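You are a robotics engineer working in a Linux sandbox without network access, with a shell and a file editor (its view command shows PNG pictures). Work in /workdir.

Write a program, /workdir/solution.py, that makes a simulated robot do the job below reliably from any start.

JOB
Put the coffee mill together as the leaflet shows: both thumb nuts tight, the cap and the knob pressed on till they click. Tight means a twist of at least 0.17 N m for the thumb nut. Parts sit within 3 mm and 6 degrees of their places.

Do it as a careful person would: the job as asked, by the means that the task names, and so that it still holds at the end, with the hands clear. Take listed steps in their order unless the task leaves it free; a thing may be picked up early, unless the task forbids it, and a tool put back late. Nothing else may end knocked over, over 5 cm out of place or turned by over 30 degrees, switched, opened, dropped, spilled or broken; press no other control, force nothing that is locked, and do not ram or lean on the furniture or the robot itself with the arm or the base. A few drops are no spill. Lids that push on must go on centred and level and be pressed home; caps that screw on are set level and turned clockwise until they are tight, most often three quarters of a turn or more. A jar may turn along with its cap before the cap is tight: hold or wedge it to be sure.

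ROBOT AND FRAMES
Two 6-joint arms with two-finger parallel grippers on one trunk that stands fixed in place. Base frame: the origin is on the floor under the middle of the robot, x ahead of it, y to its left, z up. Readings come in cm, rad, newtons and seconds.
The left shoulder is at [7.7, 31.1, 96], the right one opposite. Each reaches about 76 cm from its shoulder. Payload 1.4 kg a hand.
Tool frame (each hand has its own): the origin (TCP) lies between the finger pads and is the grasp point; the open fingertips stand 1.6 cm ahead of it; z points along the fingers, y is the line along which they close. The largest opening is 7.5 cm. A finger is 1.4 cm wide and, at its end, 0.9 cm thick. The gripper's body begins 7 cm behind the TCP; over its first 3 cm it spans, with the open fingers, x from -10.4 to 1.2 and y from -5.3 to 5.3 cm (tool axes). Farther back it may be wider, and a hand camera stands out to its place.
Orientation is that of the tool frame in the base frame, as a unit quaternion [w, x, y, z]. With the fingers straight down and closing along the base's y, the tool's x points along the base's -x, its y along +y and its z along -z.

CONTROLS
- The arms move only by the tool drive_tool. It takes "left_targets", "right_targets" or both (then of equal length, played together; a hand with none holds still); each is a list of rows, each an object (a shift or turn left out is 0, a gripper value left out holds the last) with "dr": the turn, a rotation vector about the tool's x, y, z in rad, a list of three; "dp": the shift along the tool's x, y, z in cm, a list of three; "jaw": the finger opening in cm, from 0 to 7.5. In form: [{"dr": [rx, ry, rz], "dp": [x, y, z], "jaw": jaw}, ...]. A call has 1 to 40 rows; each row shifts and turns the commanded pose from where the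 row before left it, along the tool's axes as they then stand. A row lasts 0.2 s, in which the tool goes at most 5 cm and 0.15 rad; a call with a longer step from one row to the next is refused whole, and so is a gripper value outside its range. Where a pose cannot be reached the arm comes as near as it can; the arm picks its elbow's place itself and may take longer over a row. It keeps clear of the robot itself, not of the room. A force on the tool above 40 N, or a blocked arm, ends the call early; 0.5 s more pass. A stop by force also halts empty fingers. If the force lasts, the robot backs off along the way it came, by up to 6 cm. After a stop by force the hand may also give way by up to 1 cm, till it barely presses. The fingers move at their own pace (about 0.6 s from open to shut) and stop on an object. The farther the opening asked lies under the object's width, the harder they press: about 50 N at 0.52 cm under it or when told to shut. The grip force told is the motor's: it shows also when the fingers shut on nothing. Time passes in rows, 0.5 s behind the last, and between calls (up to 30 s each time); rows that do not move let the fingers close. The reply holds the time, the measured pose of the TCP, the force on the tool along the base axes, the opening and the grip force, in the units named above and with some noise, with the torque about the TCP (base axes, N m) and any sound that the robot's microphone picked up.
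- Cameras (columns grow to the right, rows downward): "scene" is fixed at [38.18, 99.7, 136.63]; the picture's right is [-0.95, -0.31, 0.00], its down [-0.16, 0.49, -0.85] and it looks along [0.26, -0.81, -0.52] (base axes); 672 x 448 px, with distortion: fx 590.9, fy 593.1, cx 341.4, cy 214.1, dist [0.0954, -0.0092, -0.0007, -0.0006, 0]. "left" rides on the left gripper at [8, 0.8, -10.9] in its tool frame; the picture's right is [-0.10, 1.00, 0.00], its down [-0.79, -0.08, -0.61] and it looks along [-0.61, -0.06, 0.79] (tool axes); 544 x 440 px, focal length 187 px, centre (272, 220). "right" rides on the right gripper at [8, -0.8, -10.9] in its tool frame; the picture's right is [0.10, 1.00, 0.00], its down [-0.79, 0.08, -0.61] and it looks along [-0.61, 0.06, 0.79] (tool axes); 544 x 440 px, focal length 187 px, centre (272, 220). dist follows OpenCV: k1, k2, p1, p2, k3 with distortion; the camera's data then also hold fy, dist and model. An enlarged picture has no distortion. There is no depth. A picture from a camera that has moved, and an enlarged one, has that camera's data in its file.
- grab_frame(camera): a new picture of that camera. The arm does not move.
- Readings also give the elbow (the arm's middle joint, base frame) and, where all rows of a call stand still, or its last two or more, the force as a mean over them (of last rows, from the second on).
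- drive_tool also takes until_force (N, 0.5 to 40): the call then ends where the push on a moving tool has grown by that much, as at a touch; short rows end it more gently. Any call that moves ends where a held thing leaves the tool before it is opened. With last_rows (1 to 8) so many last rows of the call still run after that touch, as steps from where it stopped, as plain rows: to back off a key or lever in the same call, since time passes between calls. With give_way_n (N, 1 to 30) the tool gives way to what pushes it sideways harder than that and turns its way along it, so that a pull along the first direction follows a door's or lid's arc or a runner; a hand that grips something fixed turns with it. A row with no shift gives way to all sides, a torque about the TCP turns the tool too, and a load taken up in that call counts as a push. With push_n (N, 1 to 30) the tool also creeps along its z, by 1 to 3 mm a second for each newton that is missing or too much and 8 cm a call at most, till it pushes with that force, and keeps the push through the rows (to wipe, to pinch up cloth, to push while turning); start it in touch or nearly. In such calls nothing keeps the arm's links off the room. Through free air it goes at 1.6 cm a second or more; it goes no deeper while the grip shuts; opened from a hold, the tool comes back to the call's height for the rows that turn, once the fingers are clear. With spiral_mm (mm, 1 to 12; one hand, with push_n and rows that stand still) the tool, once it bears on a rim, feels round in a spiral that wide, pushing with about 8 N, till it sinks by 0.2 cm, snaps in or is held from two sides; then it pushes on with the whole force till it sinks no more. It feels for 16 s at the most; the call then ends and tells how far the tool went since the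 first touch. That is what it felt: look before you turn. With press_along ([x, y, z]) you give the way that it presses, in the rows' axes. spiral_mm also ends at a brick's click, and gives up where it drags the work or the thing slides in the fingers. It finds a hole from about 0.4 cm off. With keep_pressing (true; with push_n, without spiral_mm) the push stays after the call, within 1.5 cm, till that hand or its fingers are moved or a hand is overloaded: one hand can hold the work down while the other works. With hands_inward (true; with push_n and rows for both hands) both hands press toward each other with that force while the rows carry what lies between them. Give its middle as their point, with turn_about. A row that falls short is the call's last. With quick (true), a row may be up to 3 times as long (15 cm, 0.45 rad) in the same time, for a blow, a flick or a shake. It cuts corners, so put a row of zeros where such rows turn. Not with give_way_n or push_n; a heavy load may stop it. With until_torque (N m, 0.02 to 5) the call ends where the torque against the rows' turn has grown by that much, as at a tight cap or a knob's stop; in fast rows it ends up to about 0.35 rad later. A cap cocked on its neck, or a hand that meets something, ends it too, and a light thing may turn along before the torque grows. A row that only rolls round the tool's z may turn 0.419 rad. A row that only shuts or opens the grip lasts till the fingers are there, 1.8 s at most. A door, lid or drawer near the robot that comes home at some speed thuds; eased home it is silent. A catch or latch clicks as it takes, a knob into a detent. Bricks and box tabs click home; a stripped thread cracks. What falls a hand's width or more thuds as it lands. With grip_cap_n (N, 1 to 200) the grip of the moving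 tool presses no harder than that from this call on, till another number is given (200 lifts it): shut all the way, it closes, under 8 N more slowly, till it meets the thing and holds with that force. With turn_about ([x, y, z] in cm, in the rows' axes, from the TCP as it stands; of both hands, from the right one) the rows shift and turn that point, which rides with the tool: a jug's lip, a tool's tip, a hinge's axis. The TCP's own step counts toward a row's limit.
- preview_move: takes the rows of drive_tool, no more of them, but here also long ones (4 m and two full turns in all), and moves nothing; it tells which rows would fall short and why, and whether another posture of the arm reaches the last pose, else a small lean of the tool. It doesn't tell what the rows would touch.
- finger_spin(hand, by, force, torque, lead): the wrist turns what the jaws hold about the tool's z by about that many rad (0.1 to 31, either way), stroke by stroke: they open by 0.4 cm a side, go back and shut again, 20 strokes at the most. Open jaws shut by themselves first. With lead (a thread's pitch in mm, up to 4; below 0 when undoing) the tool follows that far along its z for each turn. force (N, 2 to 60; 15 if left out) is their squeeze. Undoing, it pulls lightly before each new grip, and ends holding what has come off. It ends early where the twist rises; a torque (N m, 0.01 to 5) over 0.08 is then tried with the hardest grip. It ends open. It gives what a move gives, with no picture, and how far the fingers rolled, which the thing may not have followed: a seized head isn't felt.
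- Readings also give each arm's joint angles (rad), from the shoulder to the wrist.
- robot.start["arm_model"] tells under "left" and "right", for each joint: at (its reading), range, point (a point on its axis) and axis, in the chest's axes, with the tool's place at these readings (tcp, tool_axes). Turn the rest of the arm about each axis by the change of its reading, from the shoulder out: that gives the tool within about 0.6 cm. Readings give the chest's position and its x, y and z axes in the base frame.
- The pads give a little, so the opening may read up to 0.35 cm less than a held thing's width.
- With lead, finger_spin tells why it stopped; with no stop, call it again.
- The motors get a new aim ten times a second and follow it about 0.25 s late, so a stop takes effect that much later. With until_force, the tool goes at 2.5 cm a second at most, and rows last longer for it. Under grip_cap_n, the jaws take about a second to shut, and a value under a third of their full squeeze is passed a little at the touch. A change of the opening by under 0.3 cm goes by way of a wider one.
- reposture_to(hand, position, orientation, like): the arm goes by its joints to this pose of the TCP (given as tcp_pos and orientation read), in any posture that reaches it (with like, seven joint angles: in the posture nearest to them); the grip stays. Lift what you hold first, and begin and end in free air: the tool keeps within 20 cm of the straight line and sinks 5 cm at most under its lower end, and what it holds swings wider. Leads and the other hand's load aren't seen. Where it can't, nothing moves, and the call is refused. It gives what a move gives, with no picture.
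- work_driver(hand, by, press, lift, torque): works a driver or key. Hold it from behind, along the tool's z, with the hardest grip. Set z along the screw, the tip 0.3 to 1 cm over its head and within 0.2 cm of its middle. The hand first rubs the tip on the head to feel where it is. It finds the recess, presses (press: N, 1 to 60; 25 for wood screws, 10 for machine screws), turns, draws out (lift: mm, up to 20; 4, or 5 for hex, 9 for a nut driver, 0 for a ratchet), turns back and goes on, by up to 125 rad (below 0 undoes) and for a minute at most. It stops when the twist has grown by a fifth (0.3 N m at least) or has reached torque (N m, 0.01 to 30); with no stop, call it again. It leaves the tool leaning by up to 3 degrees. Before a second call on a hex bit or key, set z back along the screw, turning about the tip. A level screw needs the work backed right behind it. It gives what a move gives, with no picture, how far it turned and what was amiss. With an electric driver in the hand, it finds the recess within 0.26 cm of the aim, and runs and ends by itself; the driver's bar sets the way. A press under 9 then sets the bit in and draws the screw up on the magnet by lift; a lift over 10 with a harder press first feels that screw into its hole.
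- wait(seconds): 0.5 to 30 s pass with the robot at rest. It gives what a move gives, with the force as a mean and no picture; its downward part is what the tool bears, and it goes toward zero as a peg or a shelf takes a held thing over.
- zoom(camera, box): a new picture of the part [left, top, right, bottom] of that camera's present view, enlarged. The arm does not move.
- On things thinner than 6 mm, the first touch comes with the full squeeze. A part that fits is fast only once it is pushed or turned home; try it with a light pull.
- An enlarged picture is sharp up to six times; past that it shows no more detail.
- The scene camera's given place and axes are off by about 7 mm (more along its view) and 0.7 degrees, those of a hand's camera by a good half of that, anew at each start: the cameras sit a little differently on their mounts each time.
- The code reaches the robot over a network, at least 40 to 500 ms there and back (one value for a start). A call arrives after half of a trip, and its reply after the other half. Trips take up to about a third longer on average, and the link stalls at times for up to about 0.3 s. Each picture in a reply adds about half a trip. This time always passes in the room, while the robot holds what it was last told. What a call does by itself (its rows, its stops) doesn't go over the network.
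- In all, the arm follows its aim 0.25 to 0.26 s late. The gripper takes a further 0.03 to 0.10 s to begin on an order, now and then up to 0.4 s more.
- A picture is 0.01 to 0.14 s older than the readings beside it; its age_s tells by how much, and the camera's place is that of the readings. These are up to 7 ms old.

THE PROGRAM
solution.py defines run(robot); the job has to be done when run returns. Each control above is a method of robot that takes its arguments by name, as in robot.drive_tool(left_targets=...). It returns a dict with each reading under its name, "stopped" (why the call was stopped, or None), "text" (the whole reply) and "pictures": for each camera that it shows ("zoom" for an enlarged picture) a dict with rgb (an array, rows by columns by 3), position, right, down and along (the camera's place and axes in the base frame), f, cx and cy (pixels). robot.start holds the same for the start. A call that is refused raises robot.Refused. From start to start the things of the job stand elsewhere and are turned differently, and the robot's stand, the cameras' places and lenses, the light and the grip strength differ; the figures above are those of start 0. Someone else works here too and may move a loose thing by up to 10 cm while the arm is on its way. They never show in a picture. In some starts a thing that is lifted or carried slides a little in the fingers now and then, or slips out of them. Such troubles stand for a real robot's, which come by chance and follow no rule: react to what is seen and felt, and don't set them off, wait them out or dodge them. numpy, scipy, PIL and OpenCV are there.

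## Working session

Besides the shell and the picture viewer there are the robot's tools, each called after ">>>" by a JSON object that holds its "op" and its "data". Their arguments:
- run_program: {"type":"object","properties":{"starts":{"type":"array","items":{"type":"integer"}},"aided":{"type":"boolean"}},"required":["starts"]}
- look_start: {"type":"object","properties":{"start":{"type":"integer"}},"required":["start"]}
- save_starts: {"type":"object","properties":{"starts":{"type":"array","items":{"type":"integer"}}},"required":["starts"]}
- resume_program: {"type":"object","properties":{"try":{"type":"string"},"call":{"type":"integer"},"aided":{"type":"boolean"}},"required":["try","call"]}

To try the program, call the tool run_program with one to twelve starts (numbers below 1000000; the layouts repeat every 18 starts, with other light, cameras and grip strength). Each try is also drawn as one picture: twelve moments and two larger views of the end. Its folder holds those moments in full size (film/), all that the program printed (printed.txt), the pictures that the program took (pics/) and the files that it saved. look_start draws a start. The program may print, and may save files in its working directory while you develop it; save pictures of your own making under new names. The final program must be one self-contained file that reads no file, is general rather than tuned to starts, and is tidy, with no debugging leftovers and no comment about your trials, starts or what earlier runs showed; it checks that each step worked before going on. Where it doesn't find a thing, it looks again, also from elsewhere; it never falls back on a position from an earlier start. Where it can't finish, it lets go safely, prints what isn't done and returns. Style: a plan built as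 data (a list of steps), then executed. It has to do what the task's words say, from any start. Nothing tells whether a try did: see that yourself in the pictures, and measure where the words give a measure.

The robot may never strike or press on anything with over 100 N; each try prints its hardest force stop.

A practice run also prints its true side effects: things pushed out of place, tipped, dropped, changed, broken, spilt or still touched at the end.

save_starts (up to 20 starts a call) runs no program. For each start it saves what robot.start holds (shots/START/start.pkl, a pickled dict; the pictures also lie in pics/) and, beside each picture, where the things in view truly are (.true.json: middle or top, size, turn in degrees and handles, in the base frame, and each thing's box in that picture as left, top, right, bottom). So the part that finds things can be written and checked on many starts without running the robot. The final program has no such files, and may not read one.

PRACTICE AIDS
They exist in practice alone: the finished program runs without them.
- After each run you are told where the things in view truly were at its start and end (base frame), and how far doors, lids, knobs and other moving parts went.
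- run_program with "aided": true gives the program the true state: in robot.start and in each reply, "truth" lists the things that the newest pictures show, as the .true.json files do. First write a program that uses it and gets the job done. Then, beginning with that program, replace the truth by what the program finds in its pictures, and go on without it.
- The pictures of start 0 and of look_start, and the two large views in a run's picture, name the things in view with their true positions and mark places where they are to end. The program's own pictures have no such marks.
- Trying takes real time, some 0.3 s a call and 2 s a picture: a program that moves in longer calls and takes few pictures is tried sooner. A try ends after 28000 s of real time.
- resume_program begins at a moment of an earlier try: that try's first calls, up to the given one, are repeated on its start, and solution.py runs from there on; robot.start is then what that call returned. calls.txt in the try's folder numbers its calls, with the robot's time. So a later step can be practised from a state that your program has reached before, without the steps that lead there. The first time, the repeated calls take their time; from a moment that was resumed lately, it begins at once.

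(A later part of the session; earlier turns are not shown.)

```bash
cd /workdir && cat src/a_geom.py src/c_parts.py
```

```text
import contextlib
import functools
import heapq
import itertools
import math
import re
from dataclasses import dataclass

import cv2
import numpy as np
from scipy.spatial.transform import Rotation

cv2.setNumThreads(1)


# ---------------------------------------------------------------- poses (cm, rad, 4 x 4 matrices)

UP = np.array([0.0, 0.0, 1.0])
DEG = math.pi / 180


def norm(v):
    return float(np.linalg.norm(v))


def unit(v):
    return np.asarray(v, float) / norm(v)


def wrap(angle, period=2 * math.pi):
    return (angle + period / 2) % period - period / 2


def rot(vector):
    return cv2.Rodrigues(np.asarray(vector, float))[0]


def rotvec(matrix):
    return Rotation.from_matrix(matrix).as_rotvec()


def pose(position=(0, 0, 0), turn=None):
    """A pose from a position and either a rotation matrix or an angle about the vertical."""
    T = np.eye(4)
    T[:3, 3] = position
    if turn is not None:
        T[:3, :3] = turn if np.ndim(turn) else rot(UP * turn)
    return T


def inv(T):
    return pose(-T[:3, :3].T @ T[:3, 3], T[:3, :3].T)


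def apply(T, points):
    return np.asarray(points, float) @ T[:3, :3].T + T[:3, 3]


def from_twist(x):
    return pose(x[:3], rot(x[3:]))


def to_twist(T):
    return np.r_[T[:3, 3], rotvec(T[:3, :3])]


def shifted(T, shift):
    return pose(T[:3, 3] + shift, T[:3, :3])


def turned(T, vector, about):
    """T turned by a rotation vector (base axes) about a point."""
    R = rot(vector)
    return pose(R @ (T[:3, 3] - about) + about, R @ T[:3, :3])


def yaw_of(T):
    return math.atan2(T[1, 0] - T[0, 1], T[0, 0] + T[1, 1])


def lean_of(T):
    return math.acos(np.clip(T[2, 2], -1, 1))


def leaning(heading, lean):
    """The turn that tips an upright axis toward a heading."""
    return rot(UP * heading) @ rot([0, lean, 0])


def tool_pose(position, heading, tilt):
    """Fingers leaning forward by tilt toward the heading, closing along a level line."""
    return pose(position, leaning(heading, -tilt) @ np.diag([-1.0, 1.0, -1.0]))


def finger_pose(point, position, heading, tilt):
    """The tool pose that has a point of the tool at a position."""
    T = tool_pose((0, 0, 0), heading, tilt)
    return shifted(T, position - apply(T, point))


def heading_of(tool):
    return math.atan2(-tool[0, 1], tool[1, 1])


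# ---------------------------------------------------------------- shapes

def loft(rings):
    """A closed solid through rings of points, from the bottom ring out, up and in to the top ring."""
    rings = np.asarray(rings, float)
    m, n = rings.shape[:2]
    points = np.vstack([rings.reshape(-1, 3), rings[0].mean(0), rings[-1].mean(0)])
    i = np.arange(n)
    j = (i + 1) % n
    faces = [np.c_[j, i, np.full(n, m * n)], np.c_[i + (m - 1) * n, j + (m - 1) * n, np.full(n, m * n + 1)]]
    for k in range(0, (m - 1) * n, n):
        faces += [np.c_[i + k, j + k, j + k + n], np.c_[i + k, j + k + n, i + k + n]]
    return points, np.vstack(faces)


def circle(radius, z, n=40):
    a = np.arange(n) * 2 * math.pi / n
    return np.c_[radius * np.cos(a), radius * np.sin(a), np.full(n, z)]


def rectangle(half_x, half_y, z, corner=0.0):
    if not corner:
        return np.array([[half_x, half_y, z], [-half_x, half_y, z], [-half_x, -half_y, z], [half_x, -half_y, z]])
    a = (np.arange(4)[:, None] + np.linspace(0, 1, 5)).ravel() * math.pi / 2
    return np.repeat(rectangle(half_x - corner, half_y - corner, z), 5, 0) + corner * np.c_[np.cos(a), np.sin(a), 0 * a]


def lathe(*profile, n=40):
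    return loft([circle(r, z, n) for r, z in profile])


def block(half_x, half_y, low, high, corner=0.0, fillet=0.0):
    if not fillet:
        return loft([rectangle(half_x, half_y, z, corner) for z in (low, high)])
    arc = [(fillet * (1 - math.sin(a)), fillet * (1 - math.cos(a))) for a in np.linspace(0, math.pi / 2, 4)]
    levels = [(inset, low + rise) for inset, rise in arc] + [(inset, high - rise) for inset, rise in arc[::-1]]
    return loft([rectangle(half_x - d, half_y - d, z, max(corner - d, 0.01)) for d, z in levels])


def placed(solid, position, turn=None):
    return apply(pose(position, turn), solid[0]), solid[1]


def bounds(points):
    middle, half = (points.max(0) + points.min(0)) / 2, np.ptp(points, axis=0) / 2
    return middle, half, np.hypot(*(points - middle)[:, :2].T).max() < 1.02 * half[:2].min()


class Shape:
    """Solids, plus closed lines drawn on them, that can tell which edges a camera sees."""

    def __init__(self, solids, lines=(), crease=40 * DEG):
        starts = np.cumsum([0] + [len(points) for points, _ in solids] + [len(line) for line in lines])
        self.points = np.vstack([points for points, _ in solids] + list(lines))
        self.faces = np.vstack([faces + start for (_, faces), start in zip(solids, starts)])
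        a, b, c = self.points[self.faces].transpose(1, 0, 2)
        normals = np.cross(b - a, c - a)
        self.areas = np.linalg.norm(normals, axis=1) + 1e-12
        self.normals = normals / self.areas[:, None]
        self.levels = (self.normals * a).sum(1)
        edges = np.sort(self.faces[:, [0, 1, 1, 2, 2, 0]].reshape(-1, 2), axis=1)
        order = np.lexsort(edges.T)
        self.edges = edges[order[::2]]
        self.sides = order.reshape(-1, 2) // 3
        self.sharp = (self.normals[self.sides[:, 0]] * self.normals[self.sides[:, 1]]).sum(1) < math.cos(crease)
        loops = [start + np.arange(len(line)) for line, start in zip(lines, starts[len(solids):])]
        self.lines = np.vstack([np.zeros((0, 2), int)] + [np.c_[loop, np.roll(loop, 1)] for loop in loops])
        self.low, self.high = self.points.min(0), self.points.max(0)
        self.middle = (self.low + self.high) / 2
        self.reach = float(np.linalg.norm(self.points - self.middle, axis=1).max())
        self.bounds = [bounds(points) for points, _ in solids]

    def distance(self, points):
        """How far each point lies outside the boxes and upright cylinders round the solids."""
        nearest = np.full(len(points), np.inf)
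        for middle, half, is_round in self.bounds:
            gaps = np.abs(points - middle) - half
            if is_round:
                gaps[:, :2] = np.c_[np.hypot(*(points - middle)[:, :2].T) - half[0], np.full(len(points), -9.0)]
            nearest = np.minimum(nearest, np.linalg.norm(np.maximum(gaps, 0), axis=1) + np.minimum(gaps.max(1), 0))
        return nearest

    def resting(self, spot, turn):
        """The pose in which the shape, so turned, rests on a floor with its middle over a spot."""
        return pose(spot - turn @ self.middle * [1, 1, 0] - UP * (self.points @ turn[2]).min(), turn)

    def skin(self, spacing):
        """Points on the surface, about a spacing apart."""
        rng = np.random.default_rng(0)
        count = int(2 * self.areas.sum() / spacing ** 2)
        faces = self.faces[rng.choice(len(self.faces), count, p=self.areas / self.areas.sum())]
        points = np.vstack([self.points, (self.points[faces] * rng.dirichlet(np.ones(3), count)[..., None]).sum(1)])
        return points[np.unique(np.round(points / spacing), axis=0, return_index=True)[1]]

    def edges_from(self, eye):
        front = (self.normals @ eye > self.levels)[self.sides]
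        return np.vstack([self.edges[(front[:, 0] != front[:, 1]) | (self.sharp & front[:, 0])], self.lines])

    def hides(self, eye, points, slack=0.08):
        """Which of the points lie behind this shape, seen from the eye."""
        rays = points - eye
        lengths = np.linalg.norm(rays, axis=1)
        rays = rays / lengths[:, None]
        along = rays @ (self.middle - eye)
        near = np.flatnonzero(norm(self.middle - eye) ** 2 - along ** 2 < self.reach ** 2)
        hidden = np.zeros(len(points), bool)
        front = self.normals @ eye > self.levels
        if len(near) and front.any():
            a, b, c = (self.points[self.faces[front]] - eye).transpose(1, 0, 2)
            d = rays[near]
            ray, face = np.nonzero((d @ np.cross(a, b).T <= 0) & (d @ np.cross(b, c).T <= 0) & (d @ np.cross(c, a).T <= 0))
            normals = self.normals[front][face]
            depth = (normals * a[face]).sum(1) / np.minimum((normals * d[ray]).sum(1), -1e-9)
            hidden[near[ray[(depth > 0) & (depth < lengths[near[ray]] - slack)]]] = True
        return hidden


# ---------------------------------------------------------------- what the things look like

OPEN = 7.5
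TABLE = 74.0
TRAY_FLOOR = 0.5
MILL_TOP = 9.45
POCKET_FLOOR = 7.9
STUD_X, STUD_TOP = 6.0, 11.22
SPINDLE_COLLAR, SPINDLE_SHOULDER, SPINDLE_LENGTH = 1.7, 12.85, 13.8
CRANK_PIN_X, CRANK_BAR, CRANK_PIN_TOP = 7.15, 0.95, 2.75


def pin(radius, low, high):
    return lathe((radius, low), (radius, high - 0.11), (radius - 0.11, high), n=16)


def front_line(half_x, low, high, y):
    return np.array([[half_x, y, low], [-half_x, y, low], [-half_x, y, high], [half_x, y, high]])


def round_shape(profile, hole=None, crease=40):
    return Shape([lathe(*profile, n=32)], [circle(hole, profile[-1][1], 32)] if hole else [], crease * DEG)


def mill_shape():
    levels = ((7.5, 5.5, 1.0), (7.5, 5.5, MILL_TOP), (2.26, 2.26, MILL_TOP), (2.26, 2.26, POCKET_FLOOR))
    studs = [placed(pin(0.25, MILL_TOP, STUD_TOP), (x, 0, 0)) for x in (STUD_X, -STUD_X)]
    return Shape([block(8.5, 6.5, 0, 1.0, 1.2, 0.13), loft([rectangle(*level) for level in levels])] + studs,
                 [front_line(3.01, 1.3, 5.1, -5.5), front_line(3.53, 6.49, 8.53, -5.52), circle(0.46, POCKET_FLOOR, 20)])


def drawer_shape():
    levels = ((2.87, 4.3, 0.02, 0.3), (2.87, 4.3, 3.55, 0.3), (2.51, 3.94, 3.55, 0.05), (2.51, 3.94, 0.4, 0.05))
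    knob = lathe((0.7, -2.67), (0.9, -2.47), (0.9, -1.75), (0.49, -1.46), (0.49, -0.76), n=20)
    return Shape([placed(loft([rectangle(*level) for level in levels]), (0, 4.3, 0)),
                  placed(block(3.49, 0.38, 0, 4.3, 0.15, 0.14), (0, -0.38, 0)),
                  placed(knob, (0, 0, 2.16), rot([-math.pi / 2, 0, 0]))])


def spindle_shape():
    shaft = loft([rectangle(0.4, 0.4, 2.12), rectangle(0.4, 0.4, SPINDLE_SHOULDER - 0.11), rectangle(0.3, 0.3, SPINDLE_SHOULDER)])
    return Shape([shaft, pin(0.3, SPINDLE_SHOULDER, SPINDLE_LENGTH), lathe((0.8, SPINDLE_COLLAR), (0.8, 2.12), n=24),
                  lathe((0.3, 0), (0.41, 0.11), (0.41, SPINDLE_COLLAR), n=16)])


def cone_shape():
    profile = ((1.365, 0), (1.365, 0.1), (0.89, 2.47), (0.89, 3.47), (0.78, 3.58))
    return Shape([lathe(*profile, n=32)], [rectangle(0.425, 0.425, 3.58)], 50 * DEG)


def ring_shape():
    return Shape([block(2.2, 2.2, 0, 1.52, 0.16, 0.15),
                  lathe((2.15, 1.52), (2.15, 2.82), (2.0, 2.97), (1.59, 2.97), (1.59, 0.01), n=32)])


def hopper_shape():
    cup = lathe((2.62, 0), (2.62, 1.65), (2.95, 3.3), (2.95, 5.49), (2.68, 5.49), (2.35, 0.5), n=32)
    return Shape([block(7.3, 1.1, 0, 0.34), cup], [circle(0.36, 0.34, 16) + [x, 0, 0] for x in (STUD_X, -STUD_X)])


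def crank_shape():
    hub = lathe((1.0, 0), (1.08, 0.08), (1.08, 1.22), (1.0, 1.3), n=24)
    return Shape([hub, placed(block(3.63, 0.635, 0.35, CRANK_BAR, 0.3), (4.33, 0, 0)),
                  placed(pin(0.345, CRANK_BAR, CRANK_PIN_TOP), (CRANK_PIN_X, 0, 0))], [rectangle(0.42, 0.42, 1.3)], 60 * DEG)


# Sections of a finger: z, near x, far x, inner y, outer y at the near and the far side. As it looks, and the room that it needs.
FINGER_LOOK = ((-6.6, 0.57, -7.9, 0.58, 2.68, 1.5), (-5.4, 0.57, -7.04, 0.58, 2.53, 1.5),
               (-1.06, 0.545, -3.01, 0.07, 0.74, 0.74), (1.6, 0.52, -0.65, 0.0, 0.285, 0.285))
FINGER_BULK = ((-5.7, 0.7, -10.0, 0.0, 2.6, 2.0), (1.0, 0.7, -2.0, 0.0, 1.1, 1.1), (1.6, 0.7, -0.7, 0.0, 0.9, 0.9))


def hand_shape(jaw, sections=FINGER_LOOK):
    """Both fingers in the tool frame, at an opening."""
    finger = np.array([[[near, inner, z], [near, outer, z], [far, far_outer, z], [far, inner, z]]
                       for z, near, far, inner, outer, far_outer in sections]) + [0, jaw / 2, 0]
    return Shape([loft(finger), loft((finger * [1, -1, 1])[:, ::-1])], crease=130 * DEG)


MILL = mill_shape()
TRAY = Shape([block(12.97, 16.02, 0, 0.93, 1.36, 0.11)])
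TRAY_WALLS = Shape([block(13, 16, 0, TRAY_FLOOR)] + [placed(block(0.4, 16, 0, 0.93), (x, 0, 0)) for x in (12.6, -12.6)]
                   + [placed(block(13, 0.4, 0, 0.93), (0, y, 0)) for y in (15.6, -15.6)])
STANDS = {"spindle": Shape([lathe((0.9, 0), (0.9, SPINDLE_COLLAR), n=24)]),
          "coil spring": Shape([lathe((0.5, 0), (0.5, 0.9), n=16)]),
          "crank": Shape([placed(block(0.5, 1.6, -1.0, high), (x, 0, 0)) for x, high in ((0, 0), (6.5, 0.35))])}
PALM = Shape([placed(block(4.9, 7.0, -10.0, -5.7), (-3.6, 0, 0)), placed(block(3.2, 3.2, -26.0, -10.0), (-4.4, 0, 0))])
HAND_BULK = Shape([placed(block(5.8, 5.4, -10.0, -6.3), (-4.6, 0, 0)), placed(block(3.6, 3.6, -27.0, -10.0), (-4.4, 0, 0)),
                   placed(block(4.2, 2.2, -14.0, -9.7), (5.4, 0, 0))])
ROBOT_BODY = Shape([block(17.0, 60, 0, 86)] + [placed(lathe((8, 86), (8, 99), n=16), (6, y, 0)) for y in (30, -30)])
FINGER_CORNER = np.array([0.4, 0.0, 1.6])       # the lowest point of a finger that leans forward
FINGER_NOSE = np.array([-0.65, 0.0, 1.6])       # and its foremost one
FINGER_PAD = np.array([0.05, 0.0, 1.3])         # where it holds a part that has toppled


@dataclass(eq=False)
class Kind:
    """A sort of part. Its frame has the origin at its foot, on the axis along which it is fitted."""

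    name: str
    shape: Shape
    period: int         # degrees of turn after which it looks the same; 0 if round
    colour: tuple       # log of red over green and of blue over green, in white light
    grip: tuple         # where the fingers' lowest corners go
    width: float        # between the pads
    weight: float       # N
    headings: tuple = (0,)      # degrees, from which the hand may take it
    tilts: tuple = (20, 25, 30, 35, 40, 45, 50)
    leans: tuple = ()   # degrees, by which its axis may lean when it has toppled
    count: int = 1

    def skin(self):
        return self.shape.skin(0.45)

    def holds(self, toppled):
        """The tool poses, in the part's frame, that grip it: from the side and above or, if it has toppled, from all round."""
        if toppled:
            return [finger_pose(FINGER_PAD, self.grip + 0.5 * UP, 0, tilt * DEG) for tilt in range(-180, 180, 5)]
        return [finger_pose(FINGER_CORNER, self.grip - rot(UP * heading * DEG) @ [0.15, 0, 0], heading * DEG, tilt * DEG)
                for heading in self.headings for tilt in self.tilts]

    def opening(self, snug):
        """How far the fingers open round it: widely where it stands free, snugly on the mill."""
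        return min(self.width + (1.2 if snug else 2.4), OPEN)

    def twins(self, T):
        """The poses that look the same as T."""
        return [T @ pose(turn=angle * DEG) for angle in range(0, 360, self.period or 15)]

    def swung(self, T):
        """T and, for the crank, whose far end moves much with a small turn, the poses turned a little from it."""
        return [T @ pose(turn=angle * DEG) for angle in ((0, 4, -4, 9, -9) if self.name == "crank" else (0,))]

    def colour_gap(self, hue):
        """The distance of a hue from the kind's, which may look paler or deeper by the light."""
        colour = np.array(self.colour, float)
        depth = np.clip(hue @ colour / (colour @ colour + 1e-9), 0.65, 1.6)
        return np.linalg.norm(hue - np.multiply.outer(depth, colour), axis=-1)


KINDS = {kind.name: kind for kind in (
    Kind("grounds cup", drawer_shape(), 360, (0.35, -0.72), (0, 2.55, 2.65), 5.74, 0.7, (90,), (45,)),
    Kind("hopper", hopper_shape(), 180, (0.6, -0.6), (0, 0, 3.3), 5.9, 2.0, range(0, 180, 15), range(25, 61, 5)),
    Kind("crank", crank_shape(), 360, (0.06, -0.12), (0, 0, 0.35), 2.15, 0.7, (-22, -11, 0, 11, 22, 169, 180, 191)),
    Kind("spindle", spindle_shape(), 90, (0.05, -0.1), (0, 0, 6.5), 0.8, 0.65, leans=(92,)),
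    Kind("ring burr", ring_shape(), 90, (0, -0.04), (0, 0, 2.0), 4.3, 1.9, range(0, 90, 15), leans=(90, 180)),
    Kind("hopper cover", round_shape(((2.6, 0), (2.6, 0.58), (3.0, 0.58), (3.0, 0.88), (1.2, 1.0), (1.2, 2.08)), 0.6),
         0, (0.07, -0.12), (0, 0, 1.35), 2.4, 0.5),
    Kind("cone burr", cone_shape(), 90, (0.1, -0.2), (0, 0, 2.45), 1.78, 0.55, range(0, 90, 15), leans=(98, 180)),
    Kind("setting ring", round_shape(((1.7, 0), (1.7, 1.05), (1.55, 1.2)), 0.6, 50), 0, (-0.53, -0.92), (0, 0, 0.4), 3.4, 0.2),
    Kind("crank knob", round_shape(((1.0, 0), (1.0, 0.8), (1.4, 1.6), (1.4, 2.8), (1.155, 3.3), (0.6, 3.55)), crease=70),
         0, (1.0, -0.15), (0, 0, 1.45), 2.8, 0.15, leans=(90,)),
    Kind("thumb nut", round_shape(((0.85, 0), (0.85, 0.56), (1.175, 0.56), (1.175, 1.59)), 0.32),
         0, (0.14, -0.7), (0, 0, 0.6), 2.35, 0.35, leans=(60, 90, 180), count=2),
    Kind("coil spring", round_shape(((0.72, 0), (0.82, 0.1), (0.82, 2.2), (0.74, 2.3)), 0.65, 60),
         0, (0.07, -0.1), (0, 0, 0.6), 1.65, 0.0, leans=(90,)),
    Kind("spindle cap", round_shape(((0.9, 0), (0.9, 1.19), (0.7, 1.56))),
         0, (0.15, -0.75), (0, 0, 0.42), 1.8, 0.2, leans=(90, 180)),
)}
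```

```bash
cd /workdir && cat src/b_fit.py src/e_search.py
```

```text
# ---------------------------------------------------------------- fitting shapes to pictures

def spread(shift, turn):
    """Information matrix for standard deviations of shift (cm) and turn (degrees) along a body's own axes."""
    return np.diag(np.r_[np.broadcast_to(shift, 3), np.broadcast_to(turn, 3) * DEG] ** -2.0)


class Body:
    """A pose in its parent's frame, or in the base frame, with an optional shape."""

    def __init__(self, name, shape=None, T=None, parent=None):
        self.name, self.shape, self.parent = name, shape, parent
        self.T = np.eye(4) if T is None else T

    def chain(self):
        return [self] + (self.parent.chain() if self.parent else [])

    @property
    def world(self):
        return self.parent.world @ self.T if self.parent else self.T

    @property
    def place(self):
        return self.world[:3, 3]

    def attach(self, parent):
        T = self.world
        self.parent, self.T = parent, inv(parent.world) @ T if parent else T


class Picture:
    """An undistorted picture taken by a camera body, with its colour gradients."""

    def __init__(self, data, camera):
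        self.camera, self.rgb, self.f = camera, data["rgb"], float(data["f"])
        self.centre = np.array([data["cx"] - 0.5, data["cy"] - 0.5])
        self.size = np.array(self.rgb.shape[1::-1])
        self.smooth = cv2.GaussianBlur(self.rgb.astype(np.float32), (0, 0), 0.8)
        self.gx = cv2.Sobel(self.smooth, -1, 1, 0, scale=1 / 8)
        self.gy = cv2.Sobel(self.smooth, -1, 0, 1, scale=1 / 8)
        self.grain = float(np.quantile(np.linalg.norm(self.gx[::3, ::3], axis=2), 0.3))
        self.maps = {}

    def pixels(self, local):
        return self.centre + self.f * local[..., :2] / np.maximum(local[..., 2:], 0.5)

    def project(self, points):
        return self.pixels(apply(inv(self.camera.world), points))

    def inside(self, uv, margin=3):
        return ((uv > margin) & (uv < self.size - 1 - margin)).all(-1)

    @staticmethod
    def read(image, uv):
        return cv2.remap(image, uv.astype(np.float32), None, cv2.INTER_LINEAR, borderMode=cv2.BORDER_REPLICATE)

    def strength(self, rise, brightness):
        ratio = np.maximum(rise, 0) / (1.2 * self.grain + 0.25 + 0.008 * brightness)
        return ratio ** 2 / (ratio ** 2 + 2)

    def crossings(self, uv, normals, width):
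        """The sharp edges along short lines through the points: their offsets and strengths."""
        steps = np.arange(-width - 3, width + 4)
        line = uv[:, None] + steps[:, None] * normals[:, None]
        side = 1.5 * normals[:, None, ::-1] * [1, -1]
        gx, gy = (sum(self.read(g, line + k * side) for k in (-1, 0, 1)) / 3 for g in (self.gx, self.gy))
        nx, ny = normals.T[:, :, None, None].astype(np.float32)
        across = np.linalg.norm(gx * nx + gy * ny, axis=2)
        along = np.linalg.norm(gy * nx - gx * ny, axis=2)[:, 3:-3]
        mid, before, after = across[:, 3:-3], across[:, 2:-4], across[:, 4:-2]
        rise = mid - np.minimum(across[:, :-6], across[:, 6:]) - 1.2 * along
        weight = self.strength(rise, self.read(self.smooth, line[:, 3:-3]).mean(2)) * ((mid >= before) & (mid > after))
        weight *= self.inside(line[:, 3:-3], 1) * (0.4 + 0.6 * mid / (mid.max(1, keepdims=True) + 1e-6))
        offset = steps[3:-3] + np.clip(0.5 * (before - after) / np.minimum(before - 2 * mid + after, -1e-6), -0.5, 0.5)
        best = np.argsort(-weight, axis=1)[:, :5]
        return np.take_along_axis(offset, best, 1), np.take_along_axis(weight, best, 1)

    def edge_maps(self, slack):
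        """For eight directions, how strong an edge lies within slack pixels of each pixel."""
        if not self.maps:
            xx, xy, yy = (self.gx ** 2).sum(2), (self.gx * self.gy).sum(2), (self.gy ** 2).sum(2)
            size = np.sqrt(xx + yy)
            rise = size - cv2.morphologyEx(size, cv2.MORPH_OPEN, np.ones((7, 7), np.uint8))
            strong = self.strength(0.7 * rise, self.smooth.mean(2))
            angle = np.arctan2(2 * xy, xx - yy)
            self.maps[0] = [(255 * strong * np.clip(4 * np.cos(angle - k * math.pi / 4) - 2.6, 0, 1)).astype(np.uint8)
                            for k in range(8)]
        if slack not in self.maps:
            disc = cv2.getStructuringElement(cv2.MORPH_ELLIPSE, (2 * slack + 1,) * 2)
            self.maps[slack] = [cv2.blur(cv2.dilate(layer, disc), (slack | 1,) * 2) for layer in self.maps[0]]
        return np.asarray(self.maps[slack])

    def near_edge(self, uv, radius):
        """Which of the pixels have a clear edge within the radius."""
        distance = cv2.distanceTransform((self.edge_maps(1).max(0) < 150).astype(np.uint8), cv2.DIST_L2, 3)
        return distance[tuple(np.clip(uv, 0, self.size - 1).astype(int).T[::-1])] < radius


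class Outline:
    """Points spread evenly over those edges of a body that a picture should show."""

    def __init__(self, picture, body, others=(), count=250):
        self.picture, self.body = picture, body
        shape, eye = body.shape, picture.camera.place
        view = inv(picture.camera.world) @ body.world
        ends = shape.points[shape.edges_from(inv(view)[:3, 3])]
        depths = apply(view, ends)[..., 2:]
        ends = ends + (ends[:, ::-1] - ends) * np.clip((4 - depths) / (np.abs(depths[:, ::-1] - depths) + 1e-9), 0, 1)
        uv = picture.pixels(apply(view, ends))
        lengths = np.linalg.norm(uv[:, 1] - uv[:, 0], axis=1) * (depths > 4).any(1)[:, 0]
        lengths *= ((uv.max(1) > 0) & (uv.min(1) < picture.size)).all(1)
        total = np.cumsum(lengths) + 1e-9
        marks = np.arange(0.5, total[-1], max(2.5, total[-1] / (4 * count)))
        which = np.searchsorted(total, marks)
        a, b = ends[which, 0], ends[which, 1]
        points = a + ((total[which] - marks) / lengths[which])[:, None] * (b - a)
        keep = np.flatnonzero(picture.inside(picture.pixels(apply(view, points))))
        for other in [body] + [o for o in others if o is not body]:
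            if len(keep):
                back = inv(other.world)
                keep = keep[~other.shape.hides(apply(back, eye), apply(back @ body.world, points[keep]))]
        if len(keep) > count:
            keep = keep[np.linspace(0, len(keep) - 1, count).astype(int)]
        self.points = points[keep]
        self.tangents = ((b - a) / np.linalg.norm(b - a, axis=1, keepdims=True))[keep]

    def __len__(self):
        return len(self.points)

    def project(self):
        view = inv(self.picture.camera.world) @ self.body.world
        local = apply(view, self.points)
        uv = self.picture.pixels(local)
        run = self.picture.pixels(local + 0.01 * self.tangents @ view[:3, :3].T) - uv
        return local, uv, run[:, ::-1] * [1, -1] / (np.linalg.norm(run, axis=1, keepdims=True) + 1e-12)

    def search(self, width):
        local, self.uv, self.normals = self.project()
        self.scale = self.picture.f / max(float(np.median(local[:, 2])), 2.0)
        self.width = int(np.clip(width * self.scale, 3, 40))
        self.offsets, self.weights = self.picture.crossings(self.uv, self.normals, self.width)

    def misfit(self, sigma):
        """Per point, the softly chosen distance to an edge in pixels and the trust in it."""
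        self.local, uv, _ = self.project()
        gaps = self.offsets - ((uv - self.uv) * self.normals).sum(1, keepdims=True)
        likely = self.weights * np.exp(-0.5 * (gaps / sigma) ** 2)
        total = likely.sum(1)
        return (likely * gaps).sum(1) / (total + 1e-9), total / (total + 0.15)

    def pull(self):
        """How each point's pixel distance changes with its position in the base frame."""
        depth = np.maximum(self.local[:, 2:], 0.5)
        back = -(self.normals * self.local[:, :2]).sum(1, keepdims=True) / depth
        return self.picture.f / depth * np.c_[self.normals, back] @ self.picture.camera.world[:3, :3].T

    def jacobian(self, free):
        pull, points = self.pull(), apply(self.body.world, self.points)
        J = np.zeros((len(self), 6 * len(free)))
        for k, body in enumerate(free):
            sign = (body in self.body.chain()) - (body in self.picture.camera.chain())
            if sign:
                T = body.world
                J[:, 6 * k:6 * k + 6] = sign * np.c_[pull @ T[:3, :3], np.cross(points - T[:3, 3], pull) @ T[:3, :3]]
        return J

    def scores(self, shifts, slack):
        """Edge support for the body under each shift (base frame), with slack in cm."""
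        local, _, normals = self.project()
        picture = self.picture
        maps = picture.edge_maps(int(np.clip(round(slack * picture.f / np.median(local[:, 2])), 1, 12)))
        layer = np.round(np.arctan2(normals[:, 1], normals[:, 0]) * 8 / math.pi).astype(int) % 8
        moves = (shifts @ picture.camera.world[:3, :3]).astype(np.float32)
        uv = picture.pixels(local.astype(np.float32) + moves[:, None])
        u, v = np.clip(uv + 0.5, 0, picture.size - 1).astype(int).transpose(2, 0, 1)
        return (maps[layer, v, u] * picture.inside(uv, 1)).mean(1) / 255


class Fit:
    """Moves the free bodies until the edges of the seen ones match the pictures.

    views: (picture, body) pairs; priors: body -> (expected pose, information matrix);
    width: how far the edges may be off at first, in cm.
    """

    def __init__(self, views, priors, others=(), width=0.3):
        self.free = list(priors)
        self.covariance = np.linalg.inv(self.prior(priors)[0])
        for band in [w for w in (width, width / 3) if w > 0.1] + [0.06]:
            self.outlines = [o for o in (Outline(picture, body, others) for picture, body in views) if len(o) > 5]
            for outline in self.outlines:
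                outline.search(band)
            for share in (0.5, 0.5, 0.35, 0.25, 0.18, 0.12):
                self.step(priors, share)
        self.support = {}
        for outline in self.outlines:
            trust = outline.misfit(self.noise(outline) + 0.3)[1]
            self.support.setdefault(outline.body, []).append(trust)

    @staticmethod
    def noise(outline):
        return math.hypot(0.5, 0.012 * outline.scale)

    def prior(self, priors):
        H, g = np.zeros((6 * len(self.free),) * 2), np.zeros(6 * len(self.free))
        for k, body in enumerate(self.free):
            expected, information = priors[body]
            part = slice(6 * k, 6 * k + 6)
            H[part, part], g[part] = information, information @ to_twist(inv(body.T) @ expected)
        return H, g

    def step(self, priors, share):
        H, g = self.prior(priors)
        for outline in self.outlines:
            sigma = max(share * outline.width, self.noise(outline))
            gaps, trust = outline.misfit(sigma)
            J = outline.jacobian(self.free)
            weights = trust / sigma ** 2 * min(0.5, 40 / len(outline))
            H += J.T @ (J * weights[:, None])
            g += J.T @ (gaps * weights)
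        self.covariance = np.linalg.inv(H)
        for body, change in zip(self.free, (self.covariance @ g).reshape(-1, 6)):
            body.T = body.T @ from_twist(change)

    def match(self, *bodies):
        """The share of the bodies' visible edges that were found, from 0 to about 0.85."""
        trust = np.concatenate([[]] + [trust for body in bodies for trust in self.support.get(body, [])])
        return float(trust.mean()) if len(trust) > 15 else 0.0

    def information(self, body):
        k = 6 * self.free.index(body)
        return np.linalg.inv(self.covariance[k:k + 6, k:k + 6])


def best_of(body, starts, attempt, riders=()):
    """Tries a fit from each first pose of a body, and leaves it and the riders as the best one has them.

    attempt gives a score and a fit; so does this.
    """
    bodies, results = [body, *riders], []
    first = [rider.T for rider in riders]
    for start in starts:
        for each, T in zip(bodies, [start] + first):
            each.T = T
        results.append((*attempt(), [each.T for each in bodies]))
    score, fit, poses = max(results, key=lambda result: result[0], default=(0.0, None, [body.T] + first))
    for each, T in zip(bodies, poses):
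        each.T = T
    return score, fit


# ---------------------------------------------------------------- finding things in a picture

def level_grid(middle, radius, step):
    a = np.arange(-radius, radius + 1e-6, step)
    return np.stack(np.meshgrid(a, a, [0.0]), -1).reshape(-1, 3) + middle


def hues(colours):
    return np.log((colours[..., [0, 2]] + 4) / (colours[..., 1:2] + 4))


def search(picture, shape, spots, turns, slack, others=(), keep=6):
    """The poses, among all spots and turns, at which the shape's edges find most support; the best first."""
    probe, found = Body("probe", shape), []
    cells = np.unique(np.floor((spots - spots.min(0)) / 14), axis=0, return_inverse=True)[1].ravel() if len(spots) else []
    for cell in set(cells):
        group = spots[cells == cell]
        middle = group[np.argmin(np.linalg.norm(group - group.mean(0), axis=1))]
        for turn in turns:
            probe.T = shape.resting(middle, turn)
            outline = Outline(picture, probe, others, 70)
            if len(outline) > 12:
                scores = outline.scores(group - middle, slack)
                for _ in range(3):
                    best = np.argmax(scores)
                    found.append((scores[best], shifted(probe.T, group[best] - middle)))
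                    scores[np.linalg.norm(group - group[best], axis=1) < 3 * slack] = 0
    chosen = []
    for _, T in sorted(found, key=lambda entry: -entry[0]):
        if len(chosen) < keep and all(size_of(gap_between(T, other), shape.reach) > 4 * slack for other in chosen):
            chosen.append(T)
    return chosen


def yaws(middle, span, step):
    """Turns about the vertical, in degrees."""
    return [rot(UP * angle * DEG) for angle in np.arange(middle - span / 2, middle + span / 2, step)]


def in_sight(eye, points, screens):
    """Those of the points that none of the screens hides from the eye."""
    for screen in screens:
        back = inv(screen.world)
        points = points[~screen.shape.hides(apply(back, eye), apply(back, points))]
    return points


def share_in_sight(eye, part, screens):
    """How much of that side of a part which faces the eye is not hidden by other things."""
    facing = in_sight(eye, apply(part.world, part.kind.skin), [part])
    return len(in_sight(eye, facing, screens)) / max(len(facing), 1)


def colour_gap(picture, part, others):
    """How far the colour seen on a part is from that of its kind."""
    uv = picture.project(in_sight(picture.camera.place, apply(part.world, part.kind.skin), {part, *others}))
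    uv = uv[picture.inside(uv)]
    if len(uv) < 5:
        return math.inf
    return part.kind.colour_gap(np.median(hues(picture.read(picture.smooth, uv[None])[0]), axis=0))
```

```bash
cd /workdir && cat src/d_arm.py
```

```text
# ---------------------------------------------------------------- the arms

JOINTS = [0, 1, 3, 4, 5, 6]
TRAIL = np.array([0.28, 0.82, 0.61, 0.55, 0.38, 0.38]) * DEG   # by friction, each joint stays this far behind its aim
SCATTER = np.array([0.08, 0.2, 0.2, 0.2, 0.15, 0.15]) * DEG     # and comes to rest about this far off
STIFFNESS = np.array([80.0, 80.0, 80.0, 10.0, 10.0, 10.0])      # N m per rad
ELBOW_STRAIGHT, ELBOW_STEADY = 0.24, 0.95   # an arm that is stretched farther than the second angle sways


class Trouble(Exception):
    """A step did not go as planned."""


class Slipped(Trouble):
    """What the fingers held has left them."""


class Caught(Exception):
    """A hand does not come free, so that any further move would drag things along."""


FAULTS = Trouble, ArithmeticError, LookupError, StopIteration, ValueError


def gap_between(T, target, point=None):
    """The shift of a point riding on T and the turn, both in base axes, that bring T to the target."""
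    point = T[:3, 3] if point is None else point
    return np.r_[apply(target @ inv(T), point) - point, rotvec(target[:3, :3] @ T[:3, :3].T)]


def blend(a, b, share):
    gap = share * gap_between(a, b)
    return pose(a[:3, 3] + gap[:3], rot(gap[3:]) @ a[:3, :3])


def eased(count):
    """Shares of a way, one for each row, that start and end slowly."""
    shares = np.arange(1, count + 1) / count
    return shares - 0.6 * np.sin(2 * math.pi * shares) / (2 * math.pi)


def size_of(gap, lever=20.0):
    return max(norm(gap[:3]), lever * norm(gap[3:]))


class Linkage:
    """The arm's kinematics as its motors tell them."""

    def __init__(self, model, chest):
        self.zero = np.array(model["at"])[JOINTS]
        self.limits = np.array(model["range"])[JOINTS].T
        self.limits[0, 2] = ELBOW_STRAIGHT + 0.15
        self.pivots = np.array(model["point"])[JOINTS] + chest
        self.axes = np.array([unit(model["axis"][k]) for k in JOINTS])
        self.tool = pose(np.add(model["tcp"], chest), Rotation.from_matrix(np.transpose(model["tool_axes"])).as_matrix())

    def unfold(self, q):
        """The tool's pose, and the pivots and axes of the joints."""
        T, pivots, axes = np.eye(4), [], []
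        for pivot, axis, angle in zip(self.pivots, self.axes, q - self.zero):
            pivots.append(T[:3, :3] @ pivot + T[:3, 3])
            axes.append(T[:3, :3] @ axis)
            R = rot(axis * angle)
            T = T @ pose(pivot - R @ pivot, R)
        return T @ self.tool, np.array(pivots), np.array(axes)

    def forward(self, q):
        """The tool's pose, and its Jacobian about the TCP in base axes."""
        T, pivots, axes = self.unfold(q)
        return T, np.c_[np.cross(axes, T[:3, 3] - pivots), axes].T

    def skeleton(self, q):
        """Points along the middle of the forearm, the hand and its camera."""
        T, pivots, _ = self.unfold(q)
        hand = apply(T, [(-4.4, 0, z) for z in (-24, -19, -14, -9)] + [(-1, 0, -3), (1, 0, -11), (6, 0, -12)])
        return np.vstack([np.linspace(pivots[2], pivots[3], 7), hand])

    def ease(self, q):
        """The least angle that a joint has left before its limit."""
        return float(min((q - self.limits[0]).min(), (self.limits[1] - q).min()))


class Calibration:
    """Learns from pictures how the tool's true pose differs from the one that the motors tell.

    A Kalman filter over the arm's footing, its joints' offsets and play, the tool's seat, and a local rest that fades.
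    """

    PIVOT = np.array([45.0, 0.0, 85.0])
    LOCAL = np.r_[[0.12] * 3, [0.17 * DEG] * 3]

    def __init__(self, linkage):
        self.linkage = linkage
        self.state = np.zeros(30)
        self.covariance = np.diag(np.r_[2, 2, 1, np.array([0.7, 1.2, 3, 0.5, 1, 1.5, 2.3, 1.5, 2.8]) * DEG,
                                        np.array([0.05, 0.15, 0.1, 0.1, 0.05, 0.05]) * DEG,
                                        [0.25] * 3, [0.4 * DEG] * 3, self.LOCAL] ** 2)

    def predict(self, q, slack=0.0):
        footing, offsets, play, seat, local = self.state.reshape(5, 6)
        T, J = self.linkage.forward(q + offsets + play * slack)
        T = shifted(turned(T @ from_twist(seat), footing[3:], self.PIVOT), footing[:3] + local[:3])
        return turned(T, local[3:], T[:3, 3]), J

    def features(self, q, slack):
        """How the tool's pose, along its own axes, depends on the state."""
        T, J = self.predict(q, slack)
        footing, back = np.eye(6), np.kron(np.eye(2), T[:3, :3].T)
        footing[:3, 3:] = np.cross(np.eye(3), T[:3, 3] - self.PIVOT).T
        return np.hstack([back @ footing, back @ J, back @ (J * slack), np.eye(6), back])

    def doubt(self, q, slack):
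        F = self.features(q, slack)
        return F @ self.covariance @ F.T + np.linalg.inv(spread(0.02, 0.04))

    def fade(self, distance):
        keep = np.r_[np.ones(24), np.full(6, math.exp(-distance / 25))]
        self.state *= keep
        self.covariance = self.covariance * np.outer(keep, keep) + np.diag((1 - keep ** 2) * np.r_[np.zeros(24), self.LOCAL] ** 2)

    def learn(self, q, slack, seen, covariance):
        doubt = self.doubt(q, slack)
        gain = self.covariance @ self.features(q, slack).T @ np.linalg.inv(doubt)
        self.covariance = self.covariance - gain @ (doubt - covariance) @ gain.T
        for _ in range(2):
            self.state += gain @ to_twist(inv(self.predict(q, slack)[0]) @ seen)


class Arm:
    """One arm with its hand and camera. All poses that it takes and tells are true ones, not those of the motors."""

    def __init__(self, robot, side):
        self.robot, self.side, self.other, self.held = robot, side, None, None
        start = robot.start
        self.linkage = Linkage(start["arm_model"][side], np.array(start["chest position"]))
        self.calibration = Calibration(self.linkage)
        self.base = self.linkage.pivots[0]
        self.tool = Body(side + " tool")
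        self.fingers = Body(side + " fingers", parent=self.tool)
        self.palm = Body(side + " palm", PALM, parent=self.tool)
        self.q = self.aim = np.array(start[side + "_joint angles"])[JOINTS]
        self.sag, self.trail, self.jaw = np.zeros(6), TRAIL.copy(), None
        self.run = math.inf     # the length of the shifts that the motors have summed up since they were told a pose outright
        self.take(start)
        self.aim = self.q.copy()
        view = start["pictures"][side]
        axes = Rotation.from_matrix(np.c_[view["right"], view["down"], view["along"]]).as_matrix()
        self.camera = Body(side + " camera", None, inv(self.linkage.forward(self.q)[0]) @ pose(view["position"], axes), self.tool)
        self.lens = Picture(view, self.camera)

    def take(self, reply):
        q = np.array(reply[self.side + "_joint angles"])[JOINTS]
        T, J = self.linkage.forward(q)
        q = q + J[:3].T @ np.linalg.solve(J[:3] @ J[:3].T + 200 * np.eye(3), reply[self.side + "_tcp_pos"] - T[:3, 3])
        self.calibration.fade(size_of(J @ (q - self.q)))
        self.q = q
        self.force = np.array(reply[self.side + "_wrist_force"])
        self.torque = np.array(reply[self.side + "_ft_torque"])
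        jaw = float(np.clip(reply[self.side + "_grip_width"], 0, OPEN))
        if self.jaw is None or abs(jaw - self.jaw) > 0.06:
            self.jaw, self.fingers.shape = jaw, hand_shape(jaw)
        self.tool.T = self.calibration.predict(q, self.slack)[0]

    @property
    def T(self):
        return self.tool.T

    @property
    def lag(self):
        """How far the joints are behind their aims, beyond what the load explains."""
        return self.aim - self.q - self.give(self.q)

    @property
    def slack(self):
        return np.clip(self.lag / self.trail, -1, 1)

    @property
    def strained(self):
        """Whether some joint is farther behind its aim than friction explains."""
        return bool((np.abs(self.lag) > self.trail + np.array([0.6, 1.0, 1.1, 1.4, 1.0, 1.0]) * DEG).any())

    def azimuth(self, point):
        return math.atan2(point[1] - self.base[1], point[0] - self.base[0])

    def gap_to_other(self, q, other_q=None):
        """Roughly the room between this arm at these joint angles and the other one."""
        theirs = self.other.linkage.skeleton(self.other.q if other_q is None else other_q)
        return float(np.linalg.norm(self.linkage.skeleton(q)[:, None] - theirs, axis=2).min()) - 10

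    def prior(self):
        return self.calibration.predict(self.q, self.slack)[0], np.linalg.inv(self.calibration.doubt(self.q, self.slack))

    def learn(self, fit):
        self.calibration.learn(self.q, self.slack, self.T, np.linalg.inv(fit.information(self.tool)))
        self.tool.T = self.calibration.predict(self.q, self.slack)[0]

    def joints_for(self, target, q=None):
        """The joint angles that put the tool at the target, or None."""
        q = np.array([-self.azimuth(target[:3, 3]), 0.6, 1.3, 0.7, 1.57, 0]) if q is None else q
        weights, last = np.array([1, 1, 1, 20, 20, 20.0]), np.inf
        for _ in range(30):
            T, J = self.calibration.predict(q)
            gap, J = weights * gap_between(T, target), weights[:, None] * J
            if norm(gap) < 0.005:
                return q
            if norm(gap) > 0.995 * last:
                break
            last = norm(gap)
            change = np.linalg.solve(J.T @ J + 0.2 * np.eye(6), J.T @ gap)
            q = np.clip(q + change * min(1, 0.5 / np.abs(change).max()), *self.linkage.limits)
        return None

    def jacobian(self, point=None):
        J = self.calibration.predict(self.q)[1]
        if point is not None:
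            J[:3] += np.cross(J[3:].T, point - self.T[:3, 3]).T
        return J

    def play(self, aims, jaw=None, jaw_first=False, **options):
        """Gives the motors these joint aims, one a row, and the fingers an opening: meanwhile, or first."""
        rows = [{"dp": [0, 0, 0]}] if jaw_first or not aims else []
        before, here = self.aim, self.linkage.forward(self.aim)[0]
        for aim in aims:
            there, first = self.linkage.forward(aim)[0], here
            length = size_of(gap_between(here, there), 33)
            count, self.run = int(length / 4.8) + 1, self.run + length + 0.5
            for k in range(count):
                step = blend(first, there, (k + 1) / count)
                twist = to_twist(inv(here) @ step)
                rows.append({"dp": twist[:3].tolist(), "dr": twist[3:].tolist()})
                here = step
            self.aim = aim
        if jaw is not None:
            rows[0]["jaw"] = float(np.clip(jaw, 0, OPEN))
        for first in range(0, len(rows), 40):
            try:
                reply = self.robot.drive_tool(**{self.side + "_targets": rows[first:first + 40]}, **options)
            except self.robot.Refused as refusal:
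                self.aim = before
                raise Trouble(f"a move of the {self.side} arm was refused: {refusal}") from refusal
            self.take(reply)
            self.other.take(reply)
            if self.held and re.search(r"heard:.*(snap|click)", reply["text"]):
                self.held.clicked = True
            stop = reply["stopped"] or next((line for line in reply["text"].splitlines() if "out of reach" in line), "")
            if stop:
                self.aim, self.run = self.q.copy(), math.inf
            if "left the tool" in stop or (self.held and self.jaw < 0.35 * self.held.kind.width):
                raise Slipped(f"the part slipped out of the {self.side} hand")
            if stop:
                raise Trouble(f"the {self.side} arm stopped: {stop}")
        return reply

    def resync(self):
        """In free air, tells the motors outright to stay where they are, since a long sum of shifts drifts from its aim."""
        aim = self.q + self.give(self.q)
        if self.run > 90 and self.linkage.ease(aim) > 0.1:
            T = self.linkage.forward(aim)[0]
            with contextlib.suppress(self.robot.Refused):
                reply = self.robot.reposture_to(hand=self.side, position=T[:3, 3].tolist(), like=np.insert(aim, 2, 0).tolist(),
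                                                orientation=np.roll(Rotation.from_matrix(T[:3, :3]).as_quat(), 1).tolist())
                self.aim, self.run = aim, 0.0
                self.take(reply)

    def follow(self, poses, jaw=None, free=True, push=(0, 0, 0), **options):
        """Passes through the poses, aiming ahead of each joint by what holds it back.

        free: it touches nothing, so that its lag tells its friction; push: a force (N, base axes) that it is to exert.
        """
        lead = self.slack
        if free:
            self.resync()
        aims, q, mark, way = [], self.q, self.q, np.zeros(6)
        for target in poses:
            q = self.joints_for(target, q)
            if q is None:
                raise Trouble(f"the {self.side} arm does not reach that far")
            moved = np.abs(q - mark) > 0.6 * SCATTER
            way, mark = np.where(moved, np.sign(q - mark), way), np.where(moved, q, mark)
            aims.append(q + self.give(q, push) + np.where(way, way, lead) * self.trail)
        reply = self.play(aims, jaw, **options)
        if free:
            surprise = np.clip(np.abs(way) * self.lag - way * self.trail, -2 * SCATTER, 2 * SCATTER)
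            self.sag += 0.07 * surprise
            self.trail = np.clip(self.trail + 0.05 * way * surprise, 0.6 * TRAIL, 1.6 * TRAIL)
        return reply

    def give(self, q, push=(0, 0, 0)):
        """How far the soft joints give way when the fingertips bear their load and exert a force."""
        force = np.add(push, UP * (self.held.kind.weight if self.held else 0.0))
        if not force.any():
            return self.sag
        T, J = self.calibration.predict(q)
        return self.sag + J.T @ np.r_[force, np.cross(T[:3, :3] @ (0, 0, 1.0), force)] / 100 / STIFFNESS

    def twist(self, point):
        """The torque (N m) on the tool about the vertical through a point."""
        return float(self.torque[2] + np.cross(self.T[:3, 3] - point, self.force)[2] / 100)

    def relax(self):
        """Stops pushing."""
        self.play([self.q + self.give(self.q)])

    def move(self, *waypoints, step=3.0, jaw=None, free=True):
        """Straight from waypoint to waypoint, by about a step (cm) a row, easing in and out."""
        poses = []
        for a, b in zip((self.T,) + waypoints, waypoints):
            poses += [blend(a, b, share) for share in eased(int(1.3 * size_of(gap_between(a, b)) / step) + 1)]
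        return self.follow(poses, jaw, free)

    def settle(self, target, side, ahead, turn, point, way=UP, tries=8):
        """Nudges the fewest joints till a point on the tool is at its target; tells how many tolerances it is still off.

        It may stay off by side across the way and by ahead along it (cm), and by a turn (degrees).
        """
        riding, weights = apply(inv(self.T), point), np.eye(6) / (turn * DEG)
        weights[:3, :3] = np.eye(3) / side + np.outer(way, way) * (1 / ahead - 1 / side)
        for attempt in range(tries + 1):
            point = apply(self.T, riding)
            gap = weights @ gap_between(self.T, target, point)
            miss = max(norm(gap[:3] - way * (gap[:3] @ way)), abs(gap[:3] @ way), norm(gap[3:]))
            if miss < 1 or attempt == tries or (attempt and self.strained):
                return miss
            J = weights @ self.jacobian(point)
            noise, options = ((J * SCATTER) ** 2).sum(0), []
            for chosen in np.array(list(itertools.product((False, True), repeat=6))[1:]):
                change = np.zeros(6)
                change[chosen] = np.linalg.solve(J[:, chosen].T @ J[:, chosen] + np.eye(chosen.sum()) * 100, J[:, chosen].T @ gap)
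                options.append((norm(gap - J @ change) ** 2 + 0.5 * noise[chosen].sum() + 0.03 * chosen.sum(), change))
            self.nudge(min(options, key=lambda option: option[0])[1])

    def nudge(self, change):
        """Moves some joints by small angles and leaves the others stuck where they are."""
        way = np.sign(change)
        lead = way * np.clip(way * self.lag, 0.85 * self.trail, self.trail + 3 * SCATTER)
        idle = np.clip(self.lag, -0.75 * self.trail, 0.75 * self.trail)
        return self.play([self.q + self.give(self.q) + np.where(way, change + lead, idle)])

    def brace(self, target):
        """Takes up the joints' friction in the directions toward a target, so that they will all start together."""
        q = self.joints_for(target, self.q)
        if q is not None:
            way = np.sign(q - self.q) * (np.abs(q - self.q) > 0.6 * SCATTER)
            self.play([np.where(way, self.q + self.give(self.q) + 0.75 * way * self.trail, self.aim)])

    def dip(self, target, point, way, gap=0.65, depth=0.4):
        """Lowers a point on the tool through its target by the shoulder alone, which keeps it exactly on one arc.

        Tells whether it could be lined up for that.
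        """
        riding = apply(inv(self.T), point)
        rate = self.jacobian(point)[:, 1]
        per_cm, mark = 1 / (rate[:3] @ way), apply(target, riding)
        above = shifted(turned(target, -gap * per_cm * rate[3:], mark), -gap * per_cm * rate[:3])
        if self.settle(above, 0.06, 0.3, 1.2, point, unit(per_cm * rate[:3])) > 4:
            return False
        self.nudge(np.eye(6)[1] * per_cm * max(0.1, depth + (mark - apply(self.T, riding)) @ way))
        return True

    def open(self, width=OPEN):
        self.play([], width)

    def shut(self, force):
        self.play([], 0, grip_cap_n=force)
        return self.jaw

    def picture(self, point=None, radius=0.0):
        """The camera's whole view, or an enlargement of what lies within a radius of a point."""
        if point is None:
            return Picture(self.robot.grab_frame(camera=self.side)["pictures"][self.side], self.camera)
        local, size = apply(inv(self.camera.world), point), self.lens.size
        half = size / 2 * np.clip(2 * self.lens.f * radius / max(local[2], 1.0) / size[1], 1 / 6, 1)
        middle = np.clip(self.lens.pixels(local), half, size - half)
        reply = self.robot.zoom(camera=self.side, box=np.r_[middle - half, middle + half].tolist())
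        return Picture(reply["pictures"]["zoom"], self.camera)
```

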